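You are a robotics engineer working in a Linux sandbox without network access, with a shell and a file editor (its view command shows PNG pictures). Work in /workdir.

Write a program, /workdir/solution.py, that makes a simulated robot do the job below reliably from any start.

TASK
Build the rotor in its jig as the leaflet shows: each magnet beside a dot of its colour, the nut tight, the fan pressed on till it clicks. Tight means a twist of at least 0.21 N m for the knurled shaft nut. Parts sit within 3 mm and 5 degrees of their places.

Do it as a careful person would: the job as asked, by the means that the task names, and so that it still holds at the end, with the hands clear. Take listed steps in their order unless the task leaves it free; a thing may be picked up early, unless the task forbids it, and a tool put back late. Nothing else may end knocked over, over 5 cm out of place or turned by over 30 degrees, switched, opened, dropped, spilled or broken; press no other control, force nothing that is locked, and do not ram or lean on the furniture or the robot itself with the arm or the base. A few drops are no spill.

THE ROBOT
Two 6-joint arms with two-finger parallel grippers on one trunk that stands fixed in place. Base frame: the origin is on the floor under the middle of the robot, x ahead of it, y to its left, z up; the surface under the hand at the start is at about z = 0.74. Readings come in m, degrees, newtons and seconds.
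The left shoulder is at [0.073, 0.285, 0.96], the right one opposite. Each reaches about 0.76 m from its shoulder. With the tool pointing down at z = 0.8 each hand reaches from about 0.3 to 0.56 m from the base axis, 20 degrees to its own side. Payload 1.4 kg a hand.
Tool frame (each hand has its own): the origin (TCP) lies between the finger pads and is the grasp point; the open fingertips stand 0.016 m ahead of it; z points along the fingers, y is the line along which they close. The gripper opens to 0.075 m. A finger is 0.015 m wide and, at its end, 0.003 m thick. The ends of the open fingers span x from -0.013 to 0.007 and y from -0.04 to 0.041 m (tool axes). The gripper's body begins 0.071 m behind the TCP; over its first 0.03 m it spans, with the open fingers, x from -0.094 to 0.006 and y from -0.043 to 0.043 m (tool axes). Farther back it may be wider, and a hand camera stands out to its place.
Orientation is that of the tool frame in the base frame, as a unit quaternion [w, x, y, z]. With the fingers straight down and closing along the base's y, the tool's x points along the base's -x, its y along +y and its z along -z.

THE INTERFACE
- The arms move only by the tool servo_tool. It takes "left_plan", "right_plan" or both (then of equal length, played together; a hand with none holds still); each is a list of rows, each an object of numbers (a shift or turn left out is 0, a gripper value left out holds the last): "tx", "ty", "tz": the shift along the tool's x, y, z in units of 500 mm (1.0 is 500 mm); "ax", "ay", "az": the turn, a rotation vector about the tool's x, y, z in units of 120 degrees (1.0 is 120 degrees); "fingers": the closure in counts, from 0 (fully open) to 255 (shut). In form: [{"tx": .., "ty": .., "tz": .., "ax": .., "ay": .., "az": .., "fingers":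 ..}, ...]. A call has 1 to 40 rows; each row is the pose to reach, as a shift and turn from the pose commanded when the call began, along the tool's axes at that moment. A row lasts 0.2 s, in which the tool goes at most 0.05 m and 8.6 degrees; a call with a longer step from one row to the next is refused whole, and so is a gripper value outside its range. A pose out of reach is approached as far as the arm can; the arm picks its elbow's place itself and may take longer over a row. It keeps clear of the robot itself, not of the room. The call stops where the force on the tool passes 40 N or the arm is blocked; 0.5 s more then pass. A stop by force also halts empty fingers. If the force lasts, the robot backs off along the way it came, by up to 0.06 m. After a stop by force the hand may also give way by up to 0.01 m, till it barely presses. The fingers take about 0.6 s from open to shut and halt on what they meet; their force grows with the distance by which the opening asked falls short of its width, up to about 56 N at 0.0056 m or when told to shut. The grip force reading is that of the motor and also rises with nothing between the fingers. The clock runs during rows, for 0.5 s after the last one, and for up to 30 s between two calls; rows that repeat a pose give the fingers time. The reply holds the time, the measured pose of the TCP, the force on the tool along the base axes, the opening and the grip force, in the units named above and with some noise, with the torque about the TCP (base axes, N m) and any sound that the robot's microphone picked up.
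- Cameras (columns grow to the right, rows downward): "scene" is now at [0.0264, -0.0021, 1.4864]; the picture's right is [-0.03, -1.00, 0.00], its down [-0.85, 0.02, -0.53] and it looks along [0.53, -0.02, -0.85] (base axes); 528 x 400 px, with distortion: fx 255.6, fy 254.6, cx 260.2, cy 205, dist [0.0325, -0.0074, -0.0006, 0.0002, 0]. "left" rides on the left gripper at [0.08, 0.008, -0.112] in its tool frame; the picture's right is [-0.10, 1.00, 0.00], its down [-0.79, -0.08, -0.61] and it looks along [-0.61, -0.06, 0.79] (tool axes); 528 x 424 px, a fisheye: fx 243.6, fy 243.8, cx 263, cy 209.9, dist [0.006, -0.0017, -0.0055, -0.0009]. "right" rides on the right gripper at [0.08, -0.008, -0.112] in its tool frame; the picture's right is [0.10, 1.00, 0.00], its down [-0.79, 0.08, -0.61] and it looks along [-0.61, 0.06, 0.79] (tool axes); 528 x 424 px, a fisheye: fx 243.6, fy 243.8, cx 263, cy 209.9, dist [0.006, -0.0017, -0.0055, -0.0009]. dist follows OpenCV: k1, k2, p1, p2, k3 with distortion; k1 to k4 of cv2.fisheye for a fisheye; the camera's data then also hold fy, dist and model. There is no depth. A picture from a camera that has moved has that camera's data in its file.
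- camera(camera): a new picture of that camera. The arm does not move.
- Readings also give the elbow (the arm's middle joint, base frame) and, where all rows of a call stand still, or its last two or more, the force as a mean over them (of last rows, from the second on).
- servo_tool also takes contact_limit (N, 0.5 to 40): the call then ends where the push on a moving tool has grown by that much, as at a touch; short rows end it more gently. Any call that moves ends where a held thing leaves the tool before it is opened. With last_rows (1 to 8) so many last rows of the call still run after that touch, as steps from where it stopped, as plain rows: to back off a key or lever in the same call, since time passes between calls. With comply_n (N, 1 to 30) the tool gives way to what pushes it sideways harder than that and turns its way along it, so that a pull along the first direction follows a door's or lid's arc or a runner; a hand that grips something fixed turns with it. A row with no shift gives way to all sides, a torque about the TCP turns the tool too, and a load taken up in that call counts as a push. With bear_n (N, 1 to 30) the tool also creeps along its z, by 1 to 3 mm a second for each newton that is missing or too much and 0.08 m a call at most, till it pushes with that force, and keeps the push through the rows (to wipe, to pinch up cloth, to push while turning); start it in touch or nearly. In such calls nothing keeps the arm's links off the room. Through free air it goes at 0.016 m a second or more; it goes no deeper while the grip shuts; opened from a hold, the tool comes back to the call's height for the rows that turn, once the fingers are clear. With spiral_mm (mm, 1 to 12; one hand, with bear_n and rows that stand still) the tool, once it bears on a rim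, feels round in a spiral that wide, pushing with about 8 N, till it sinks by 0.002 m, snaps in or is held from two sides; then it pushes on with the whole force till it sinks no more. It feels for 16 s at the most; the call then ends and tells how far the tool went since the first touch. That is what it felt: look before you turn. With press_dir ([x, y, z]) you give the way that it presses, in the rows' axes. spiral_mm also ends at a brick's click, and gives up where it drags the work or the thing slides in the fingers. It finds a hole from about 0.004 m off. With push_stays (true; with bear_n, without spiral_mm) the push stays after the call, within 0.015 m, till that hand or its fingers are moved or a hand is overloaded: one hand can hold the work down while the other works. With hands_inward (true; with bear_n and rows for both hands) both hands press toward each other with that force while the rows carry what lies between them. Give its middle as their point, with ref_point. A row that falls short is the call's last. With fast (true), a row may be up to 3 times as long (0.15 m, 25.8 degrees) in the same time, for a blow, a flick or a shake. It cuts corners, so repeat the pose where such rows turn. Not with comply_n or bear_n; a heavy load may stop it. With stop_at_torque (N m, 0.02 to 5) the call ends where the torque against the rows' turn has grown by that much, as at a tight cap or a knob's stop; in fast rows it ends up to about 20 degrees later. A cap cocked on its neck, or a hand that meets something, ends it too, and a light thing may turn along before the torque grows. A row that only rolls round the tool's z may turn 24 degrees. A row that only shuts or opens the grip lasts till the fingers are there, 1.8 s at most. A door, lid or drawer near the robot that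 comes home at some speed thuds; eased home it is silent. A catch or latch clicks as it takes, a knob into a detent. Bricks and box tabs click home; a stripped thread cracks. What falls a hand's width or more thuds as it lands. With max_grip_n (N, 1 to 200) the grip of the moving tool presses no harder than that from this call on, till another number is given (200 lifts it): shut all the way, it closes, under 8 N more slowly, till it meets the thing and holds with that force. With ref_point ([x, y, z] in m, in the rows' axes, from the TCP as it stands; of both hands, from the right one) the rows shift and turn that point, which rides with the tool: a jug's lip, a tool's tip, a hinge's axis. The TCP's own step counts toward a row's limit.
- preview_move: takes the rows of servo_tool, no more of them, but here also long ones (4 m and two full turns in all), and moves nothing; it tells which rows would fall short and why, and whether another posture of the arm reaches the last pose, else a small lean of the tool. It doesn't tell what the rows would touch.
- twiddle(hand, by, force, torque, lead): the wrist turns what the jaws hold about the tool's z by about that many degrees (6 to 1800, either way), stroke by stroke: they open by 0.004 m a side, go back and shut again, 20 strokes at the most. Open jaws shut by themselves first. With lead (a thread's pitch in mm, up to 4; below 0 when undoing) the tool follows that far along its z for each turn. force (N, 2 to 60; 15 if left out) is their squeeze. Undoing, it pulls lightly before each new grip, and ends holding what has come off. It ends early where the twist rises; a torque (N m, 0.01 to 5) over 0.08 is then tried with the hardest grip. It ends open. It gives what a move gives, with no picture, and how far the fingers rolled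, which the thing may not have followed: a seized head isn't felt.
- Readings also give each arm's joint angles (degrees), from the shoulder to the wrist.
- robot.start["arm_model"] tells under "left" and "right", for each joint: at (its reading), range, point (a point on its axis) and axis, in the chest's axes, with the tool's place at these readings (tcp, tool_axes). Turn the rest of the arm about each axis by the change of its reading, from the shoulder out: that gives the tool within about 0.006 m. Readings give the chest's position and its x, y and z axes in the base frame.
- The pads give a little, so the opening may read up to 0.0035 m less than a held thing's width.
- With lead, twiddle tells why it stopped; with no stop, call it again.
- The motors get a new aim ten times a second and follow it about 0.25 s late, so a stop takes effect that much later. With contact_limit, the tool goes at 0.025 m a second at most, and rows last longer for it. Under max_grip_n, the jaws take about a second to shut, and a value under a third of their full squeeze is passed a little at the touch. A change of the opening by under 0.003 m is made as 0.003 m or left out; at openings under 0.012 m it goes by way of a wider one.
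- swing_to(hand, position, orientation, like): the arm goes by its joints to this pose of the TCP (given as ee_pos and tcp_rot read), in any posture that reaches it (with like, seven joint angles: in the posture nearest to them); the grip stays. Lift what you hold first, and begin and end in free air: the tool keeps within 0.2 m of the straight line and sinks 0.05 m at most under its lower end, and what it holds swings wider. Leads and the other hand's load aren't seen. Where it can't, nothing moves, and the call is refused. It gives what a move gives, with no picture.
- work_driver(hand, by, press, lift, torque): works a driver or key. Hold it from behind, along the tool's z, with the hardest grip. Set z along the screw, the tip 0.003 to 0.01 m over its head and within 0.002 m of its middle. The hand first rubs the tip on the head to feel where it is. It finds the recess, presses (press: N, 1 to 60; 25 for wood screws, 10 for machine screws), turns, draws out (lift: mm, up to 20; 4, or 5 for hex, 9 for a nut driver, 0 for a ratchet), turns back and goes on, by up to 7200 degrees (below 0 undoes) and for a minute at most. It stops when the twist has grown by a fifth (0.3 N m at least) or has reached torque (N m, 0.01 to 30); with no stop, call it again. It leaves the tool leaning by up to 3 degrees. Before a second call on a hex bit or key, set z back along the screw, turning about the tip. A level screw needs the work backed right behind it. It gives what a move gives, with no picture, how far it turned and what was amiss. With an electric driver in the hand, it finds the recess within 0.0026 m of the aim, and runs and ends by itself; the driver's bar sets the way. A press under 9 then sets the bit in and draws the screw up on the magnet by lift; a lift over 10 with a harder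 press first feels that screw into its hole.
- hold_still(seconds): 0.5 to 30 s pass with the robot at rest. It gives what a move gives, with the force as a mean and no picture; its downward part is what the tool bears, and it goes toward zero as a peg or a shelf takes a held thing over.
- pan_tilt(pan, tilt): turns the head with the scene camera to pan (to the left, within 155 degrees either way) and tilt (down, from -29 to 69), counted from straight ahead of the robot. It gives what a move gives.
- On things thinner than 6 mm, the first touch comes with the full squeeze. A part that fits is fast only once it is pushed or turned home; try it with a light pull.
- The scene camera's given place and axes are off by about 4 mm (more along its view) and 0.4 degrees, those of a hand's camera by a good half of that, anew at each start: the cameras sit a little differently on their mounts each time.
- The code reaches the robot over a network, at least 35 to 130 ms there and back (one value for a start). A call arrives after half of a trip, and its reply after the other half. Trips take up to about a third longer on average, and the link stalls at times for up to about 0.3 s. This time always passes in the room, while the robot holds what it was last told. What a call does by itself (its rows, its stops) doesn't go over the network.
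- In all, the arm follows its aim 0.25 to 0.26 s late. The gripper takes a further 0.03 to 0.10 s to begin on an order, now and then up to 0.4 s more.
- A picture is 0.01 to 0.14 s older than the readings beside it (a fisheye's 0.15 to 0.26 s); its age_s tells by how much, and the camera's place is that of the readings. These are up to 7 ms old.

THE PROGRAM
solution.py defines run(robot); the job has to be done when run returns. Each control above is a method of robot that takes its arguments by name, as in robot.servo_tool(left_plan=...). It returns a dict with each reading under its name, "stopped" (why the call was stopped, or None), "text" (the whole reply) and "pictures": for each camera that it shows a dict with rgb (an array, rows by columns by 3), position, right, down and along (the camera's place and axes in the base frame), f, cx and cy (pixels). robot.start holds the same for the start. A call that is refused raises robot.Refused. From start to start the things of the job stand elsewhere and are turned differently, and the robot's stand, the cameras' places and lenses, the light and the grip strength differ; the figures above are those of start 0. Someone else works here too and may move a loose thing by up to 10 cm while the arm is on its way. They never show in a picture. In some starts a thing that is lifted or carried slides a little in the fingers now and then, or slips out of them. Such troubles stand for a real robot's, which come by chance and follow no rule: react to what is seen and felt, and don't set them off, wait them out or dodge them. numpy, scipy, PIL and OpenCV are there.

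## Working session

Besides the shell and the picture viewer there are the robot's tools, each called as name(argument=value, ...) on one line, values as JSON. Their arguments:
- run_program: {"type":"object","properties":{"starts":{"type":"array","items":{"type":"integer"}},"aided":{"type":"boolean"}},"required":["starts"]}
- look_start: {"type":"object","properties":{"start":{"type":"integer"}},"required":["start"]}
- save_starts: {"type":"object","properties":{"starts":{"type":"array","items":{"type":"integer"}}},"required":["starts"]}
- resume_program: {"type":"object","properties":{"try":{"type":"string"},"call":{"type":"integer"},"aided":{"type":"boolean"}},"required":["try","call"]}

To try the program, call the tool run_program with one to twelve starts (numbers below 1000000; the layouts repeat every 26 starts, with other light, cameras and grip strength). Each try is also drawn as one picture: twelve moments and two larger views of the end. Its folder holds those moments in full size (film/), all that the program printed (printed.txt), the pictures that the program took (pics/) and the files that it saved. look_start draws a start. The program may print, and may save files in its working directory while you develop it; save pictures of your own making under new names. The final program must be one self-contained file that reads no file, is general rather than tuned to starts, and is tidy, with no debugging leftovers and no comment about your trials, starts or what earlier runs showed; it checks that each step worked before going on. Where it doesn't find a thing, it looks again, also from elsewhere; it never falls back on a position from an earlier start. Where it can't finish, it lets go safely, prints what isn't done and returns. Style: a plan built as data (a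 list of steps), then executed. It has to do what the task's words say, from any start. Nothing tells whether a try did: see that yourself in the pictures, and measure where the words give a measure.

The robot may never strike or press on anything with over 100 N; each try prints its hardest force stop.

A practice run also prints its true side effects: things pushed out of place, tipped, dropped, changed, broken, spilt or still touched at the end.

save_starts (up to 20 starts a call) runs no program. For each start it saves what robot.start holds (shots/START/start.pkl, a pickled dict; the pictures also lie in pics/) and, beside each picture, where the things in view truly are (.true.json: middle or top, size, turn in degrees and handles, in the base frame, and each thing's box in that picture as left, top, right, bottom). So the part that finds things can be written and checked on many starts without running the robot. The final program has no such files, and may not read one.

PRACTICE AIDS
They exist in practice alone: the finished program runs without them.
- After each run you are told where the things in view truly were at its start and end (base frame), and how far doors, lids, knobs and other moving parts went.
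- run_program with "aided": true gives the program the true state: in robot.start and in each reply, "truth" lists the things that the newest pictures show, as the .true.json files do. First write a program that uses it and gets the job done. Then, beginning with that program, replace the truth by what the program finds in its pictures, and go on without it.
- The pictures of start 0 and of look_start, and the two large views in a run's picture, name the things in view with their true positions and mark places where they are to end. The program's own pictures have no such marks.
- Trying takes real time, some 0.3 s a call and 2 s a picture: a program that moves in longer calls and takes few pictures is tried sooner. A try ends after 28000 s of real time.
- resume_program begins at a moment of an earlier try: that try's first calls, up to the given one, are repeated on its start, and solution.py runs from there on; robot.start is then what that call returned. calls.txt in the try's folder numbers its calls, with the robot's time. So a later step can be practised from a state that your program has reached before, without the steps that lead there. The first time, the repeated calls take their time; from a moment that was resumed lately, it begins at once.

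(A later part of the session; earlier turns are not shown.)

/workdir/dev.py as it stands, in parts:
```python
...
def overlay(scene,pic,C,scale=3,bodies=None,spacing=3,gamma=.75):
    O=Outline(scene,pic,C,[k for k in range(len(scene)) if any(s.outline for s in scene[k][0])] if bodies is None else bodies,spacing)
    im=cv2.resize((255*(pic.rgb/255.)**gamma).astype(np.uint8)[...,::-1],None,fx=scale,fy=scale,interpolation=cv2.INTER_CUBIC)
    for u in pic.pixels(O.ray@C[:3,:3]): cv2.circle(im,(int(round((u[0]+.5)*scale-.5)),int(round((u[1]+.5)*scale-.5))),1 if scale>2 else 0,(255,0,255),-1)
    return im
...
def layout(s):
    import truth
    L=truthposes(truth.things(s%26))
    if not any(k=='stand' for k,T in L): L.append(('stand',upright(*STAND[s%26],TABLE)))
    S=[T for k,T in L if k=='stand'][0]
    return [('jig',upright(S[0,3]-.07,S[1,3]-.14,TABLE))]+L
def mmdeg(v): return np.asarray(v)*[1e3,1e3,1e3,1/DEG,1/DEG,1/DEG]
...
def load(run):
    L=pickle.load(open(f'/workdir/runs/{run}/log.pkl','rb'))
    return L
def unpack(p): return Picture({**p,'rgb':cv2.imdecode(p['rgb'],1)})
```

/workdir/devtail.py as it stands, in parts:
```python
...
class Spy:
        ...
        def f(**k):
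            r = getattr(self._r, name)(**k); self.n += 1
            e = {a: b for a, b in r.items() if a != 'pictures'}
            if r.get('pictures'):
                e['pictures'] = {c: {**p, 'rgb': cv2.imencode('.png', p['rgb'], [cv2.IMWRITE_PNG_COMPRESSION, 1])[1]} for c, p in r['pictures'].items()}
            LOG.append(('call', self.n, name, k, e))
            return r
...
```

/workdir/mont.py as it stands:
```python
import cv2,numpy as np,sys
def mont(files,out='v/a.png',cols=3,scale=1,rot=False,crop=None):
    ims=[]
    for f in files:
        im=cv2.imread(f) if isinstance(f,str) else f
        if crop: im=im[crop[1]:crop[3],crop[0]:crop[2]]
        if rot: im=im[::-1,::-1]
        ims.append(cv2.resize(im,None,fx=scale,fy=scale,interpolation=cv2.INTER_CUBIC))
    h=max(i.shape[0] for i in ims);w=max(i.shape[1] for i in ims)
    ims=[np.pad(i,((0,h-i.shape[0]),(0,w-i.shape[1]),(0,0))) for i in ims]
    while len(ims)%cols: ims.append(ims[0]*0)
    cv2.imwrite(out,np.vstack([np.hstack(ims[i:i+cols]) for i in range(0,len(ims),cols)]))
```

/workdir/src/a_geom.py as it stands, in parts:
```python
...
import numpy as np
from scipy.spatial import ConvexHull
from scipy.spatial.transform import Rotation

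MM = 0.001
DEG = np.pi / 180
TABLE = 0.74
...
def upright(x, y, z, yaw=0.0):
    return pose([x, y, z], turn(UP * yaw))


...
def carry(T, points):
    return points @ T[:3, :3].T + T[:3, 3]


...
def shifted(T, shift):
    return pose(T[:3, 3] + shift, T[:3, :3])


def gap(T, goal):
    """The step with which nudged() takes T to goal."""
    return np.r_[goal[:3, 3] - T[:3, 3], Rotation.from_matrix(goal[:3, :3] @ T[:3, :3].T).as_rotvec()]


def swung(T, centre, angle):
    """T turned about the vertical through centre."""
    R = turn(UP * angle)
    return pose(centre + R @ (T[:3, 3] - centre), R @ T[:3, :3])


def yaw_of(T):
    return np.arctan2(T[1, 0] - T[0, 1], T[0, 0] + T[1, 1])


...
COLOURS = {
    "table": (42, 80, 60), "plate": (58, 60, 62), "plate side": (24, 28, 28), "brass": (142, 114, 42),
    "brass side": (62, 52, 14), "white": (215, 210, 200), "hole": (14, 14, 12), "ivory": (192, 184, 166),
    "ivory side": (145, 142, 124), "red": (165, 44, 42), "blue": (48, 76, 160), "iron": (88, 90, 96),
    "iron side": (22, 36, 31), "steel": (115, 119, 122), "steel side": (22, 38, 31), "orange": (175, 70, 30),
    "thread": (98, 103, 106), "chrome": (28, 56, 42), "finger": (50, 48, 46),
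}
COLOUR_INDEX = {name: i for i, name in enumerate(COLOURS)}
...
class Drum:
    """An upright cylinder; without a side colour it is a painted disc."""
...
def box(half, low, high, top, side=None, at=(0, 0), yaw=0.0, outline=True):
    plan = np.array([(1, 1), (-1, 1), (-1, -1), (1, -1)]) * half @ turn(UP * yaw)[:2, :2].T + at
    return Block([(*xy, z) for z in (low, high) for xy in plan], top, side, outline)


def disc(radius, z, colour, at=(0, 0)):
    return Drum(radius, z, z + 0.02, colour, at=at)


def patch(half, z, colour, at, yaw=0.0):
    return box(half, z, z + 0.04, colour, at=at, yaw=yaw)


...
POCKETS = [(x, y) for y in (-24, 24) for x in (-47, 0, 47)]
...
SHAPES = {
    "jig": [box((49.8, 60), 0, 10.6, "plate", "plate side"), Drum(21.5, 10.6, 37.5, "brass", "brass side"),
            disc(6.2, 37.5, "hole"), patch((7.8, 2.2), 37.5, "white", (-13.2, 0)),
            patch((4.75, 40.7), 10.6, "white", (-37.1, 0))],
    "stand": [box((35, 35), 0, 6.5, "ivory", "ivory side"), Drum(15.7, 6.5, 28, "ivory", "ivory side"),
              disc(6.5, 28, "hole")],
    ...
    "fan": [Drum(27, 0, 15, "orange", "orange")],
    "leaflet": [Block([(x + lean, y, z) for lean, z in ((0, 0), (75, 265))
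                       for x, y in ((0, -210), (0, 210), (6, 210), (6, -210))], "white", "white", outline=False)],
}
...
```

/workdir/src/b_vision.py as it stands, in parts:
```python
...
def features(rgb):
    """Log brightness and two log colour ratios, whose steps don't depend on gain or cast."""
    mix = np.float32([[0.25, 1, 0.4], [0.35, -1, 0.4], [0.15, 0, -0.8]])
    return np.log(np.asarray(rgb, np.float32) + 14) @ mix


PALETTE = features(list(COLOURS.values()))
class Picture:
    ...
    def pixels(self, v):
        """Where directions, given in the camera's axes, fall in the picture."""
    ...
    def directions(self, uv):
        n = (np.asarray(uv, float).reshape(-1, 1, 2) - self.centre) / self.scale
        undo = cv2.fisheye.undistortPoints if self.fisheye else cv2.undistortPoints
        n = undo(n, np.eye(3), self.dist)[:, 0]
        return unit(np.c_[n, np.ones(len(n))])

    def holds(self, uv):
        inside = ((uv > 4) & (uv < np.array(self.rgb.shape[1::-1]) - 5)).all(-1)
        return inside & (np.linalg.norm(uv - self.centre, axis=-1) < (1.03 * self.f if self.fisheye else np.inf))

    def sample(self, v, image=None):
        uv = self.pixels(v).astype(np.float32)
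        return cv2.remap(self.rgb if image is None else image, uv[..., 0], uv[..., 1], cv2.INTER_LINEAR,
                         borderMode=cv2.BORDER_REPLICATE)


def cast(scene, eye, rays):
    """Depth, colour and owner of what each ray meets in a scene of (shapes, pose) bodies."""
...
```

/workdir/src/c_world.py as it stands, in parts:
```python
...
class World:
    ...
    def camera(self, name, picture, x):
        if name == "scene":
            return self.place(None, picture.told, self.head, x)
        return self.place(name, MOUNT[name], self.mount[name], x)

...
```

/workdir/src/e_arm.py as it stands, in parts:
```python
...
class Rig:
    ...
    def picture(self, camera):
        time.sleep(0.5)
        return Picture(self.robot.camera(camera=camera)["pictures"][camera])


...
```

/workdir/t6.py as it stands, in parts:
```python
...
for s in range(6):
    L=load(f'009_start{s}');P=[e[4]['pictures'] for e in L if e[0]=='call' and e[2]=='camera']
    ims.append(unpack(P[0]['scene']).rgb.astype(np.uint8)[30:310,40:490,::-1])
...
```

View /workdir/v/a.png

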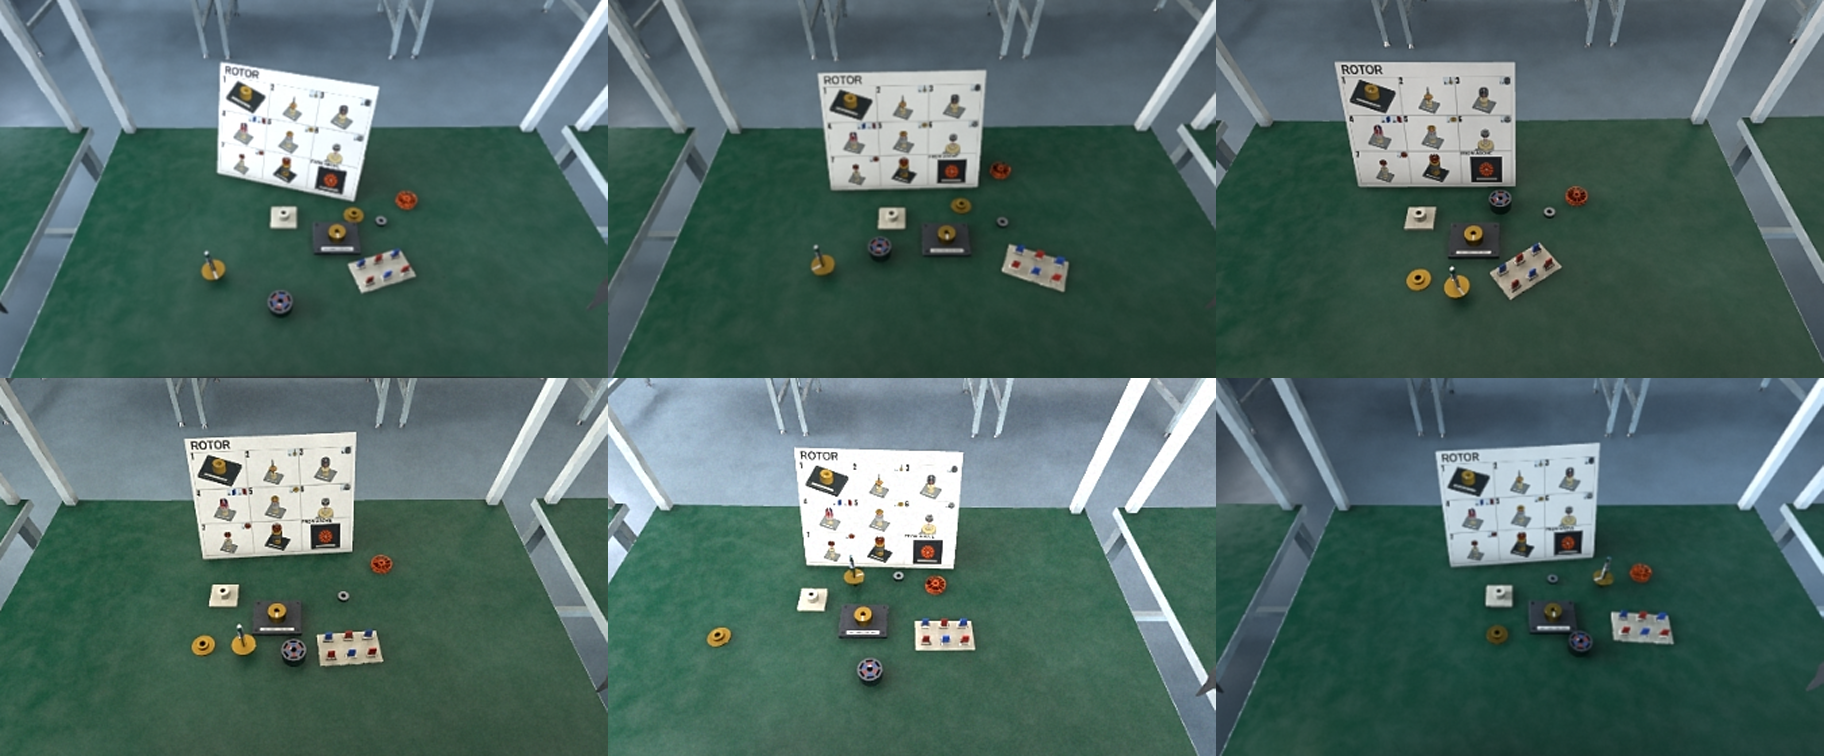

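```bash
cd /workdir; cat > src/d_find.py <<'E'


# ---------------------------------------------------------------- finding things in a picture

BENCH = np.array([[0.2, -0.6], [0.92, 0.6]])


class View:
    """A picture from a known place, with the spot on the bench that lies behind each pixel."""

    def __init__(self, picture, camera):
        self.picture, self.camera, self.eye = picture, camera, camera[:3, 3]
        uv = np.dstack(np.meshgrid(*map(np.arange, picture.rgb.shape[1::-1])))
        self.rays = (picture.directions(uv) @ camera[:3, :3].T).reshape(picture.rgb.shape)
        self.ground = self.level(self.rays, TABLE)
        self.bench = ((self.ground > BENCH[0]) & (self.ground < BENCH[1])).all(-1) & picture.holds(uv)
        self.colours = features(picture.rgb)
        green = self.bench & (self.colours[..., 1] < -0.25)
        self.colours -= np.median(self.colours[green], axis=0) if green.any() else PALETTE[0]

    def level(self, rays, z):
        return self.eye[:2] + rays[..., :2] * (z - self.eye[2]) / np.minimum(rays[..., 2:], -1e-6)

    def pixel(self, points):
        return self.picture.pixels((points - self.eye) @ self.camera[:3, :3])

    def window(self, shapes, T, margin):
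        """The rows and columns that hold a body."""
        corners = np.array([s.middle + s.bound * way for s in shapes for way in np.r_[np.eye(3), -np.eye(3)]])
        uv = self.pixel(carry(T, corners))
        low, high = np.maximum(uv.min(0) - margin, 0).astype(int), np.maximum(uv.max(0) + margin + 1, 0).astype(int)
        return slice(low[1], high[1]), slice(low[0], high[0])

    def render(self, scene, window):
        """The colours, less the bench's, and the owners that a scene would give in a window."""
        rays = self.rays[window]
        _, colour, owner = cast(scene, self.eye, rays.reshape(-1, 3))
        return (PALETTE - PALETTE[0])[colour].reshape(rays.shape), owner.reshape(rays.shape[:2])

    def blank(self, scene):
        """Paint over what is already explained."""
        hidden = self.render(scene, np.s_[:, :])[1] >= 0
        self.colours[cv2.dilate(hidden.astype(np.uint8), np.ones((3, 3))) > 0] = 0

    def leaflet(self):
        """The leaflet's pose, from the lower edge of the largest bright patch."""
        bright = (self.bench & (self.colours[..., 0] > 0.45)).astype(np.uint8)
        _, labels, stats, _ = cv2.connectedComponentsWithStats(bright)
        sheet = labels == 1 + stats[1:, cv2.CC_STAT_AREA].argmax()
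        columns = np.flatnonzero(sheet.any(0))
        x, y = self.ground[len(sheet) - 1 - sheet[::-1, columns].argmax(0), columns].T
        slope, start = siegelslopes(x, y)
        ends = y[np.abs(start + slope * y - x) < 10 * MM]
        middle = (ends.min() + ends.max()) / 2
        return upright(start + slope * middle, middle, TABLE, -np.arctan(slope))

    def patches(self):
        """Middle and half size, in pixels, of each patch that isn't of the bench's colour."""
        odd = self.bench & (np.linalg.norm(cv2.blur(self.colours, (2, 2)) * [0.7, 1, 0.7], axis=-1) > 0.33)
        joined = cv2.morphologyEx(odd.astype(np.uint8), cv2.MORPH_CLOSE, np.ones((3, 3)))
        _, _, stats, _ = cv2.connectedComponentsWithStats(joined)
        return [(s[:2] + s[2:4] // 2, s[2:4] // 2) for s in stats[1:] if s[4] >= 12]

    def match(self, shapes, T, reach):
        """Slide the looks of a body over the picture; gives the best likeness and the pose there."""
        rows, columns = self.window(shapes, T, 3)
        template, owner = self.render([(shapes, T)], (rows, columns))
        if not (owner >= 0).any():
            return 0.0, T
        template = cv2.GaussianBlur(template, (0, 0), 0.8)
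        mask = cv2.dilate((owner >= 0).astype(np.float32), np.ones((5, 5)))
        padded = np.pad(self.colours, ((reach[1],) * 2, (reach[0],) * 2, (0, 0)))
        area = padded[rows.start:, columns.start:][:len(mask) + 2 * reach[1], :mask.shape[1] + 2 * reach[0]]
        own = (template ** 2).sum()
        energy = cv2.matchTemplate((area ** 2).sum(-1), mask, cv2.TM_CCORR)
        likeness = cv2.matchTemplate(area, template, cv2.TM_CCORR) / np.sqrt(own * np.maximum(energy, 0.4 * own))
        _, best, _, at = cv2.minMaxLoc(likeness)
        middle = carry(T, shapes[0].middle)
        ray = self.picture.directions(self.pixel(middle) + at - reach)[0] @ self.camera[:3, :3].T
        return best, shifted(T, np.r_[self.level(ray, middle[2]) - middle[:2], 0])

    def find(self, shapes, yaws):
        """The likeness and pose of the best fit to a body that stands on the bench."""
        found = [(0.0, None)]
        for (u, v), half in self.patches():
            found += [self.match(shapes, upright(*self.ground[v, u], TABLE, yaw), half + 6) for yaw in yaws]
        best, T = max(found, key=lambda f: f[0])
        if T is None:
            return best, T
        turns = DEG * np.arange(-9, 10, 3) if len(yaws) > 1 else [0.0]
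        return max((self.match(shapes, swung(T, T[:3, 3], a), np.array([3, 3])) for a in turns), key=lambda f: f[0])

    def choose(self, scenes, window):
        """For each of several scenes, how badly it explains the pixels on which they differ."""
        looks = np.array([cv2.GaussianBlur(self.render(scene, window)[0], (0, 0), 0.7) for scene in scenes])
        differ = looks.std(0).sum(-1) > 0.02
        error = self.colours[window][differ] - looks[:, differ]
        error -= np.median(error, axis=(0, 1))
        return np.minimum((error ** 2).sum(-1), 1.5).sum(1)

    def redness(self, points):
        """Above 0.4 on red paint and below -0.4 on blue."""
        rgb = self.picture.sample(((points - self.eye) @ self.camera[:3, :3])[None])[0] + 14
        return np.log(rgb[:, 0] / rgb[:, 2])
E
sed -i 's/^from scipy.spatial.transform import Rotation/from scipy.spatial.transform import Rotation\nfrom scipy.stats import siegelslopes/' src/a_geom.py
cat > t7.py <<'E'
from dev import *
import sys
ims=[]
for run in sys.argv[1:]:
    s=int(run.split('start')[1])
    L=load(run);P=[e[4]['pictures'] for e in L if e[0]=='call' and e[2]=='camera'];pic=unpack(P[0]['scene']);t=time.time()
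    V=View(pic,pic.told);tr=dict(layout(s));Tl=V.leaflet();sc=[(SHAPES['leaflet'],Tl)];V.blank(sc);out=[]
    for k,yaws in (('holder',np.arange(-165,1,15)*DEG),('jig',[0]),('stand',[0]),('fan',[0]),('core',[0]),('shaft',[0]),('ring',[0]),('nut',[0])):
        sh=SHAPES[k]
        if k=='core': sh=sh[:2]
        if k=='shaft': sh=sh[:-1]
        if k=='holder': sh=sh+[box((8,2.5),15,37,'iron','iron',at) for at in POCKETS]
        q,T=V.find(sh,yaws);V.blank([(sh,T)]);sc.append((sh,T));g=mmdeg(gap(tr[k],T));q2=V.find(sh,yaws[:1])[0]
        out.append(f'{k} {q:.2f}/{q2:.2f} {g[0]:.0f},{g[1]:.0f}'+(f',{g[5]:.0f}' if k=='holder' else ''))
    print(s,'%.1f'%(time.time()-t),Tl[:2,3].round(3),round(yaw_of(Tl)/DEG),' | '.join(out))
    im=overlay(sc,pic,pic.told,2,spacing=2)
    for u in V.pixel(carry(Tl,SHAPES['leaflet'][0].corners)): cv2.circle(im,tuple((u*2+.5).astype(int).tolist()),3,(0,0,255))
    ims.append(im[120:560,250:800])
mont(ims,cols=3)
E
python3 t7.py 009_start{0,1,2,3,4,5}
```

```text
0 1.4 [0.74 0.04] -15 holder 0.94/0.84 13,1,-1 | jig 0.92/0.66 10,2 | stand 0.96/0.83 13,-1 | fan 0.97/0.84 12,2 | core 0.83/0.65 11,-3 | shaft 0.93/0.90 10,-3 | ring 0.92/0.43 13,2 | nut 0.81/0.44 10,2
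1 0.9 [0.73 0.  ] 1 holder 0.88/0.86 171,947,112 | jig 0.94/0.66 7,-1 | stand 0.96/0.86 8,-2 | fan 0.92/0.91 3,-4 | core 0.86/0.65 6,-1 | shaft 0.94/0.92 7,-2 | ring 0.95/0.63 11,-4 | nut 0.85/0.60 6,-3
2 1.4 [0.72 0.21] 0 holder 0.88/0.49 4,-5,1 | jig 0.87/0.60 2,-3 | stand 0.93/0.56 3,-1 | fan 0.90/0.86 3,-3 | core 0.66/0.60 6,-6 | shaft 0.92/0.91 21,81 | ring 0.88/0.11 -15,-92 | nut 0.72/0.35 7,-3
3 1.3 [0.76 0.06] 4 holder 0.85/0.55 6,1,-1 | jig 0.90/0.66 6,2 | stand 0.93/0.51 9,1 | fan 0.93/0.86 7,3 | core 0.71/0.59 4,1 | shaft 0.93/0.90 5,2 | ring 0.93/0.13 6,2 | nut 0.76/0.00 5,0
4 1.0 [0.73 0.08] -1 holder 0.88/0.81 -4,10,0 | jig 0.90/0.59 0,5 | stand 0.94/0.81 -0,6 | fan 0.91/0.83 -3,9 | core 0.73/0.59 -2,7 | shaft 0.89/0.88 -191,306 | ring 0.88/0.34 197,-307 | nut 0.68/0.44 -4,7
5 0.9 [ 0.75 -0.03] 5 holder 0.93/0.88 8,1,2 | jig 0.92/0.70 10,1 | stand 0.96/0.84 7,1 | fan 0.96/0.93 11,0 | core 0.80/0.68 8,-4 | shaft 0.91/0.90 -172,283 | ring 0.88/0.52 199,-297 | nut 0.85/0.61 9,-2
```

View /workdir/v/a.png

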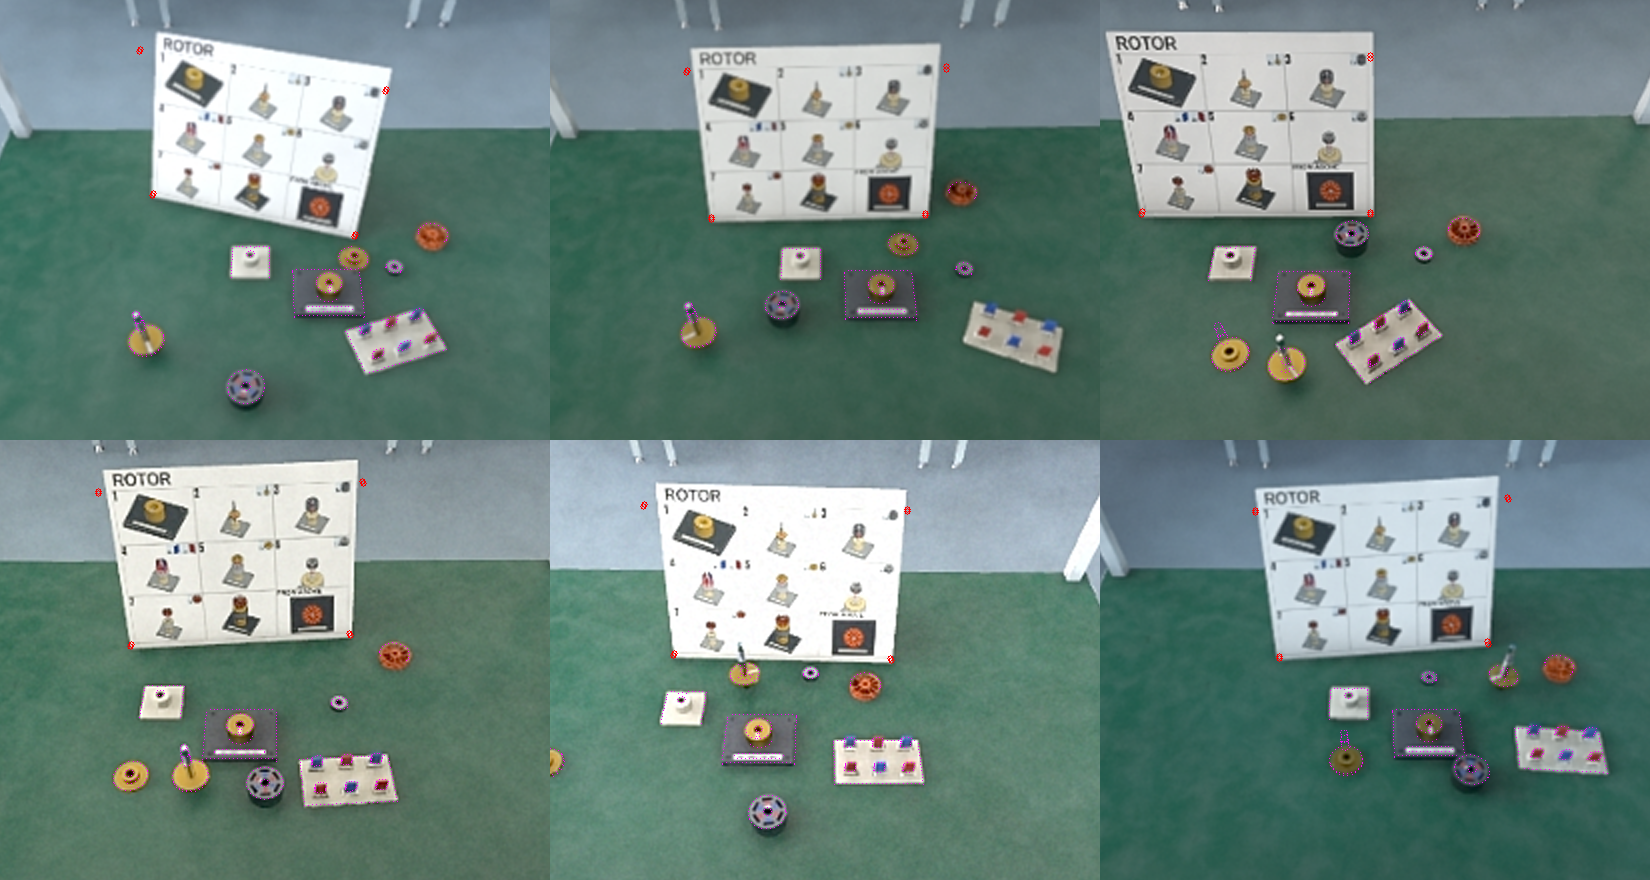

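```bash
cd /workdir; python3 - <<'E'
s=open('src/d_find.py').read()
s=s.replace('''        green = self.bench & (self.colours[..., 1] < -0.25)
        self.colours -= np.median(self.colours[green], axis=0) if green.any() else PALETTE[0]
''','''        green = self.bench & (self.colours[..., 1] < -0.25)
        self.colours -= np.median(self.colours[green], axis=0) if green.any() else PALETTE[0]
''')
s=s.replace("BENCH = np.array([[0.2, -0.6], [0.92, 0.6]])","BENCH = np.array([[0.22, -0.58], [0.92, 0.58]])")
s=s.replace('''        self.colours[cv2.dilate(hidden.astype(np.uint8), np.ones((3, 3))) > 0] = 0
''','''        self.colours[(cv2.dilate(hidden.astype(np.uint8), np.ones((3, 3))) > 0) | ~self.bench] = 0
''')
s=s.replace("likeness = cv2.matchTemplate(area, template, cv2.TM_CCORR) / np.sqrt(own * np.maximum(energy, 0.4 * own))","likeness = 2 * cv2.matchTemplate(area, template, cv2.TM_CCORR) / (own + energy)")
a=s.index("    def find(self");b=s.index("    def choose")
s=s[:a]+'''    def find(self, kinds):
        """The likeness and pose of one thing of each kind, no two of them in the same place."""
        places, fits = [], []
        for (u, v), half in self.patches():
            for k, kind in enumerate(kinds):
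                shapes, yaws = LOOKS[kind]
                likeness, T = max((self.match(shapes, upright(*self.ground[v, u], TABLE, yaw), half + 6)
                                   for yaw in yaws), key=lambda fit: fit[0])
                at = self.pixel(carry(T, shapes[0].middle))
                place = next((i for i, other in enumerate(places) if np.linalg.norm(at - other) < 7), len(places))
                places[place:place + 1] = [at]
                fits.append((likeness, k, place, T))
        table = {(k, place): (likeness, T) for likeness, k, place, T in sorted(fits, key=lambda fit: fit[0])}
        worth = [[table.get((k, place), [0])[0] for place in range(len(places) + len(kinds))] for k in range(len(kinds))]
        return {kinds[k]: table.get((k, place), (0, None)) for k, place in zip(*linear_sum_assignment(worth, True))}

'''+s[b:]
s=s.replace('''

class View:''','''LOOKS = {kind: (SHAPES[kind], [0]) for kind in ("jig", "stand", "fan", "ring", "nut")}
LOOKS["core"] = ([Drum(28, 0, 32, "iron", "iron side"), disc(24, 32, "plate"), disc(17, 32.1, "iron"),
                  disc(6.4, 32.2, "hole")], [0])
LOOKS["shaft"] = (SHAPES["shaft"][:-1], [0])
LOOKS["holder"] = (SHAPES["holder"] + [box((8, 2.5), 15, 37, "purple", "purple", at) for at in POCKETS],
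                   DEG * np.arange(-174, 1, 6))


class View:''',1)
open('src/d_find.py','w').write(s)
s=open('src/a_geom.py').read()
s=s.replace('"finger": (50, 48, 46),','"finger": (50, 48, 46), "purple": (105, 60, 100),')
s=s.replace("from scipy.spatial import ConvexHull","from scipy.optimize import linear_sum_assignment\nfrom scipy.spatial import ConvexHull")
s=s.replace("((0, 0), (75, 265))","((-8, 0), (160, 270))").replace("((0, -210), (0, 210), (6, 210), (6, -210))","((0, -210), (0, 210), (10, 210), (10, -210))")
open('src/a_geom.py','w').write(s)
E
cat > t7.py <<'E'
from dev import *
import sys
ims=[];acc={}
for run in sys.argv[1:]:
    s=int(run.split('start')[1])
    L=load(run);P=[e[4]['pictures'] for e in L if e[0]=='call' and e[2]=='camera'];pic=unpack(P[0]['scene']);t=time.time()
    V=View(pic,pic.told);tr=dict(layout(s));Tl=V.leaflet();sc=[(SHAPES['leaflet'],Tl)];V.blank(sc);out=[];raw=V.colours.copy()
    for kinds in (('holder','jig','stand'),('fan','core','shaft','ring','nut')):
        F=V.find(kinds)
        for k,(q,T) in F.items():
            g=mmdeg(gap(tr[k],T));out.append(f'{k} {q:.2f} {g[0]:.0f},{g[1]:.0f}'+(f',{g[5]:.0f}' if k=='holder' else ''))
            w=V.window(LOOKS[k][0],T,0);rays=V.rays[w].reshape(-1,3);_,c,o=cast([(LOOKS[k][0],T)],V.eye,rays)
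            for ci in set(c[o>=0]): acc.setdefault((k,list(COLOURS)[ci]),[]).append(raw[w].reshape(-1,3)[c==ci].mean(0))
        if 'ring' in F:
            m=lambda a,b:V.match(LOOKS[a][0],F[b][1],np.array([9,9]))[0]
            out.append('swap %.2f %.2f'%(F['ring'][0]+F['shaft'][0]-m('ring','shaft')-m('shaft','ring'),F['ring'][0]+F['fan'][0]-m('ring','fan')-m('fan','ring')))
        new=[(LOOKS[k][0],T) for k,(q,T) in F.items()];V.blank(new);sc+=new
    print(s,'%.1f'%(time.time()-t),' | '.join(out))
    im=overlay(sc,pic,pic.told,2,spacing=2)
    for u in V.pixel(carry(Tl,SHAPES['leaflet'][0].corners)): cv2.circle(im,tuple((u*2+.5).astype(int).tolist()),3,(0,0,255))
    ims.append(im[120:560,250:800])
mont(ims[:6],cols=3,scale=.7)
for (k,c),v in acc.items(): print(k,c,np.mean(v,0),np.std(v,0),PALETTE[COLOUR_INDEX[c]]-PALETTE[0])
E
python3 t7.py 009_start{0,1,2,3,4,5}
```

```text
0 1.6 holder 0.93 13,1,-1 | jig 0.92 10,2 | stand 0.96 13,-1 | fan 0.96 12,2 | core 0.85 11,-3 | shaft 0.93 10,-3 | ring 0.92 13,2 | nut 0.80 10,2 | swap 0.03 0.33
1 1.1 holder 0.91 7,-5,-2 | jig 0.94 7,-1 | stand 0.96 8,-2 | fan 0.92 3,-4 | core 0.86 6,-1 | shaft 0.94 7,-2 | ring 0.95 11,-4 | nut 0.83 6,-3 | swap 0.05 0.32
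2 2.0 holder 0.86 4,-5,1 | jig 0.87 2,-3 | stand 0.91 3,-1 | fan 0.90 3,-3 | core 0.67 6,-6 | shaft 0.90 4,-3 | ring 0.94 3,-5 | nut 0.72 7,-3 | swap 0.04 0.28
3 1.6 holder 0.85 6,1,2 | jig 0.86 6,2 | stand 0.93 9,1 | fan 0.93 7,3 | core 0.72 4,1 | shaft 0.92 5,2 | ring 0.93 6,2 | nut 0.74 5,0 | swap 0.05 0.30
4 1.1 holder 0.89 -4,10,0 | jig 0.90 0,5 | stand 0.94 -0,6 | fan 0.91 -3,9 | core 0.75 -2,7 | shaft 0.88 -2,7 | ring 0.93 -2,7 | nut 0.63 -4,7 | swap 0.03 0.35
5 1.0 holder 0.93 8,1,-1 | jig 0.93 10,1 | stand 0.94 7,1 | fan 0.96 11,0 | core 0.80 8,-1 | shaft 0.89 8,0 | ring 0.95 8,-1 | nut 0.83 9,-2 | swap 0.04 0.34
holder ivory side [0.43 0.44 0.11] [0.13 0.07 0.01] [0.53 0.54 0.12]
holder purple [0.04 0.6  0.01] [0.13 0.07 0.01] [ 0.17  0.99 -0.14]
holder ivory [0.59 0.46 0.11] [0.05 0.08 0.02] [0.72 0.56 0.11]
jig plate [-0.02  0.37  0.01] [0.03 0.06 0.01] [-0.02  0.49 -0.02]
jig plate side [-0.44  0.17 -0.03] [0.11 0.09 0.01] [-0.46  0.42 -0.02]
jig brass [0.33 0.6  0.58] [0.07 0.05 0.02] [0.32 0.72 0.76]
jig brass side [-0.28  0.58  0.53] [0.1  0.06 0.06] [-0.19  0.66  0.76]
jig white [0.63 0.43 0.05] [0.04 0.08 0.02] [0.82 0.54 0.06]
jig hole [-0.34  0.81  0.87] [0.21 0.1  0.12] [-0.75  0.52  0.08]
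stand ivory side [0.49 0.42 0.11] [0.1  0.08 0.02] [0.53 0.54 0.12]
stand hole [0.17 0.46 0.16] [0.18 0.06 0.04] [-0.75  0.52  0.08]
stand ivory [0.71 0.43 0.1 ] [0.06 0.08 0.03] [0.72 0.56 0.11]
fan orange [-0.06  1.13  0.7 ] [0.09 0.08 0.07] [0.19 1.33 0.86]
core plate [-0.07  0.44 -0.04] [0.07 0.07 0.01] [-0.02  0.49 -0.02]
core iron [ 0.21  0.43 -0.03] [0.05 0.08 0.01] [ 0.24  0.5  -0.04]
core iron side [-0.55  0.06 -0.04] [0.07 0.06 0.02] [-0.41  0.19 -0.03]
core hole [-0.42  0.45 -0.07] [0.23 0.07 0.03] [-0.75  0.52  0.08]
shaft thread [0.2  0.27 0.04] [0.1  0.13 0.02] [ 0.32  0.47 -0.02]
shaft chrome [-0.07  0.09  0.01] [0.08 0.1  0.07] [-0.22  0.01 -0.01]
shaft brass [0.32 0.58 0.59] [0.07 0.05 0.07] [0.32 0.72 0.76]
shaft brass side [-0.05  0.43  0.52] [0.12 0.06 0.1 ] [-0.19  0.66  0.76]
ring brass [0.27 0.59 0.63] [0.12 0.06 0.02] [0.32 0.72 0.76]
ring brass side [-0.05  0.64  0.87] [0.08 0.02 0.12] [-0.19  0.66  0.76]
ring hole [-0.45  0.77  0.91] [0.21 0.06 0.08] [-0.75  0.52  0.08]
nut steel [0.37 0.35 0.01] [0.06 0.06 0.01] [ 0.42  0.49 -0.01]
nut hole [-0.16  0.34 -0.02] [0.14 0.05 0.02] [-0.75  0.52  0.08]
nut steel side [-0.34  0.07 -0.01] [0.12 0.06 0.02] [-0.39  0.15 -0.02]
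```

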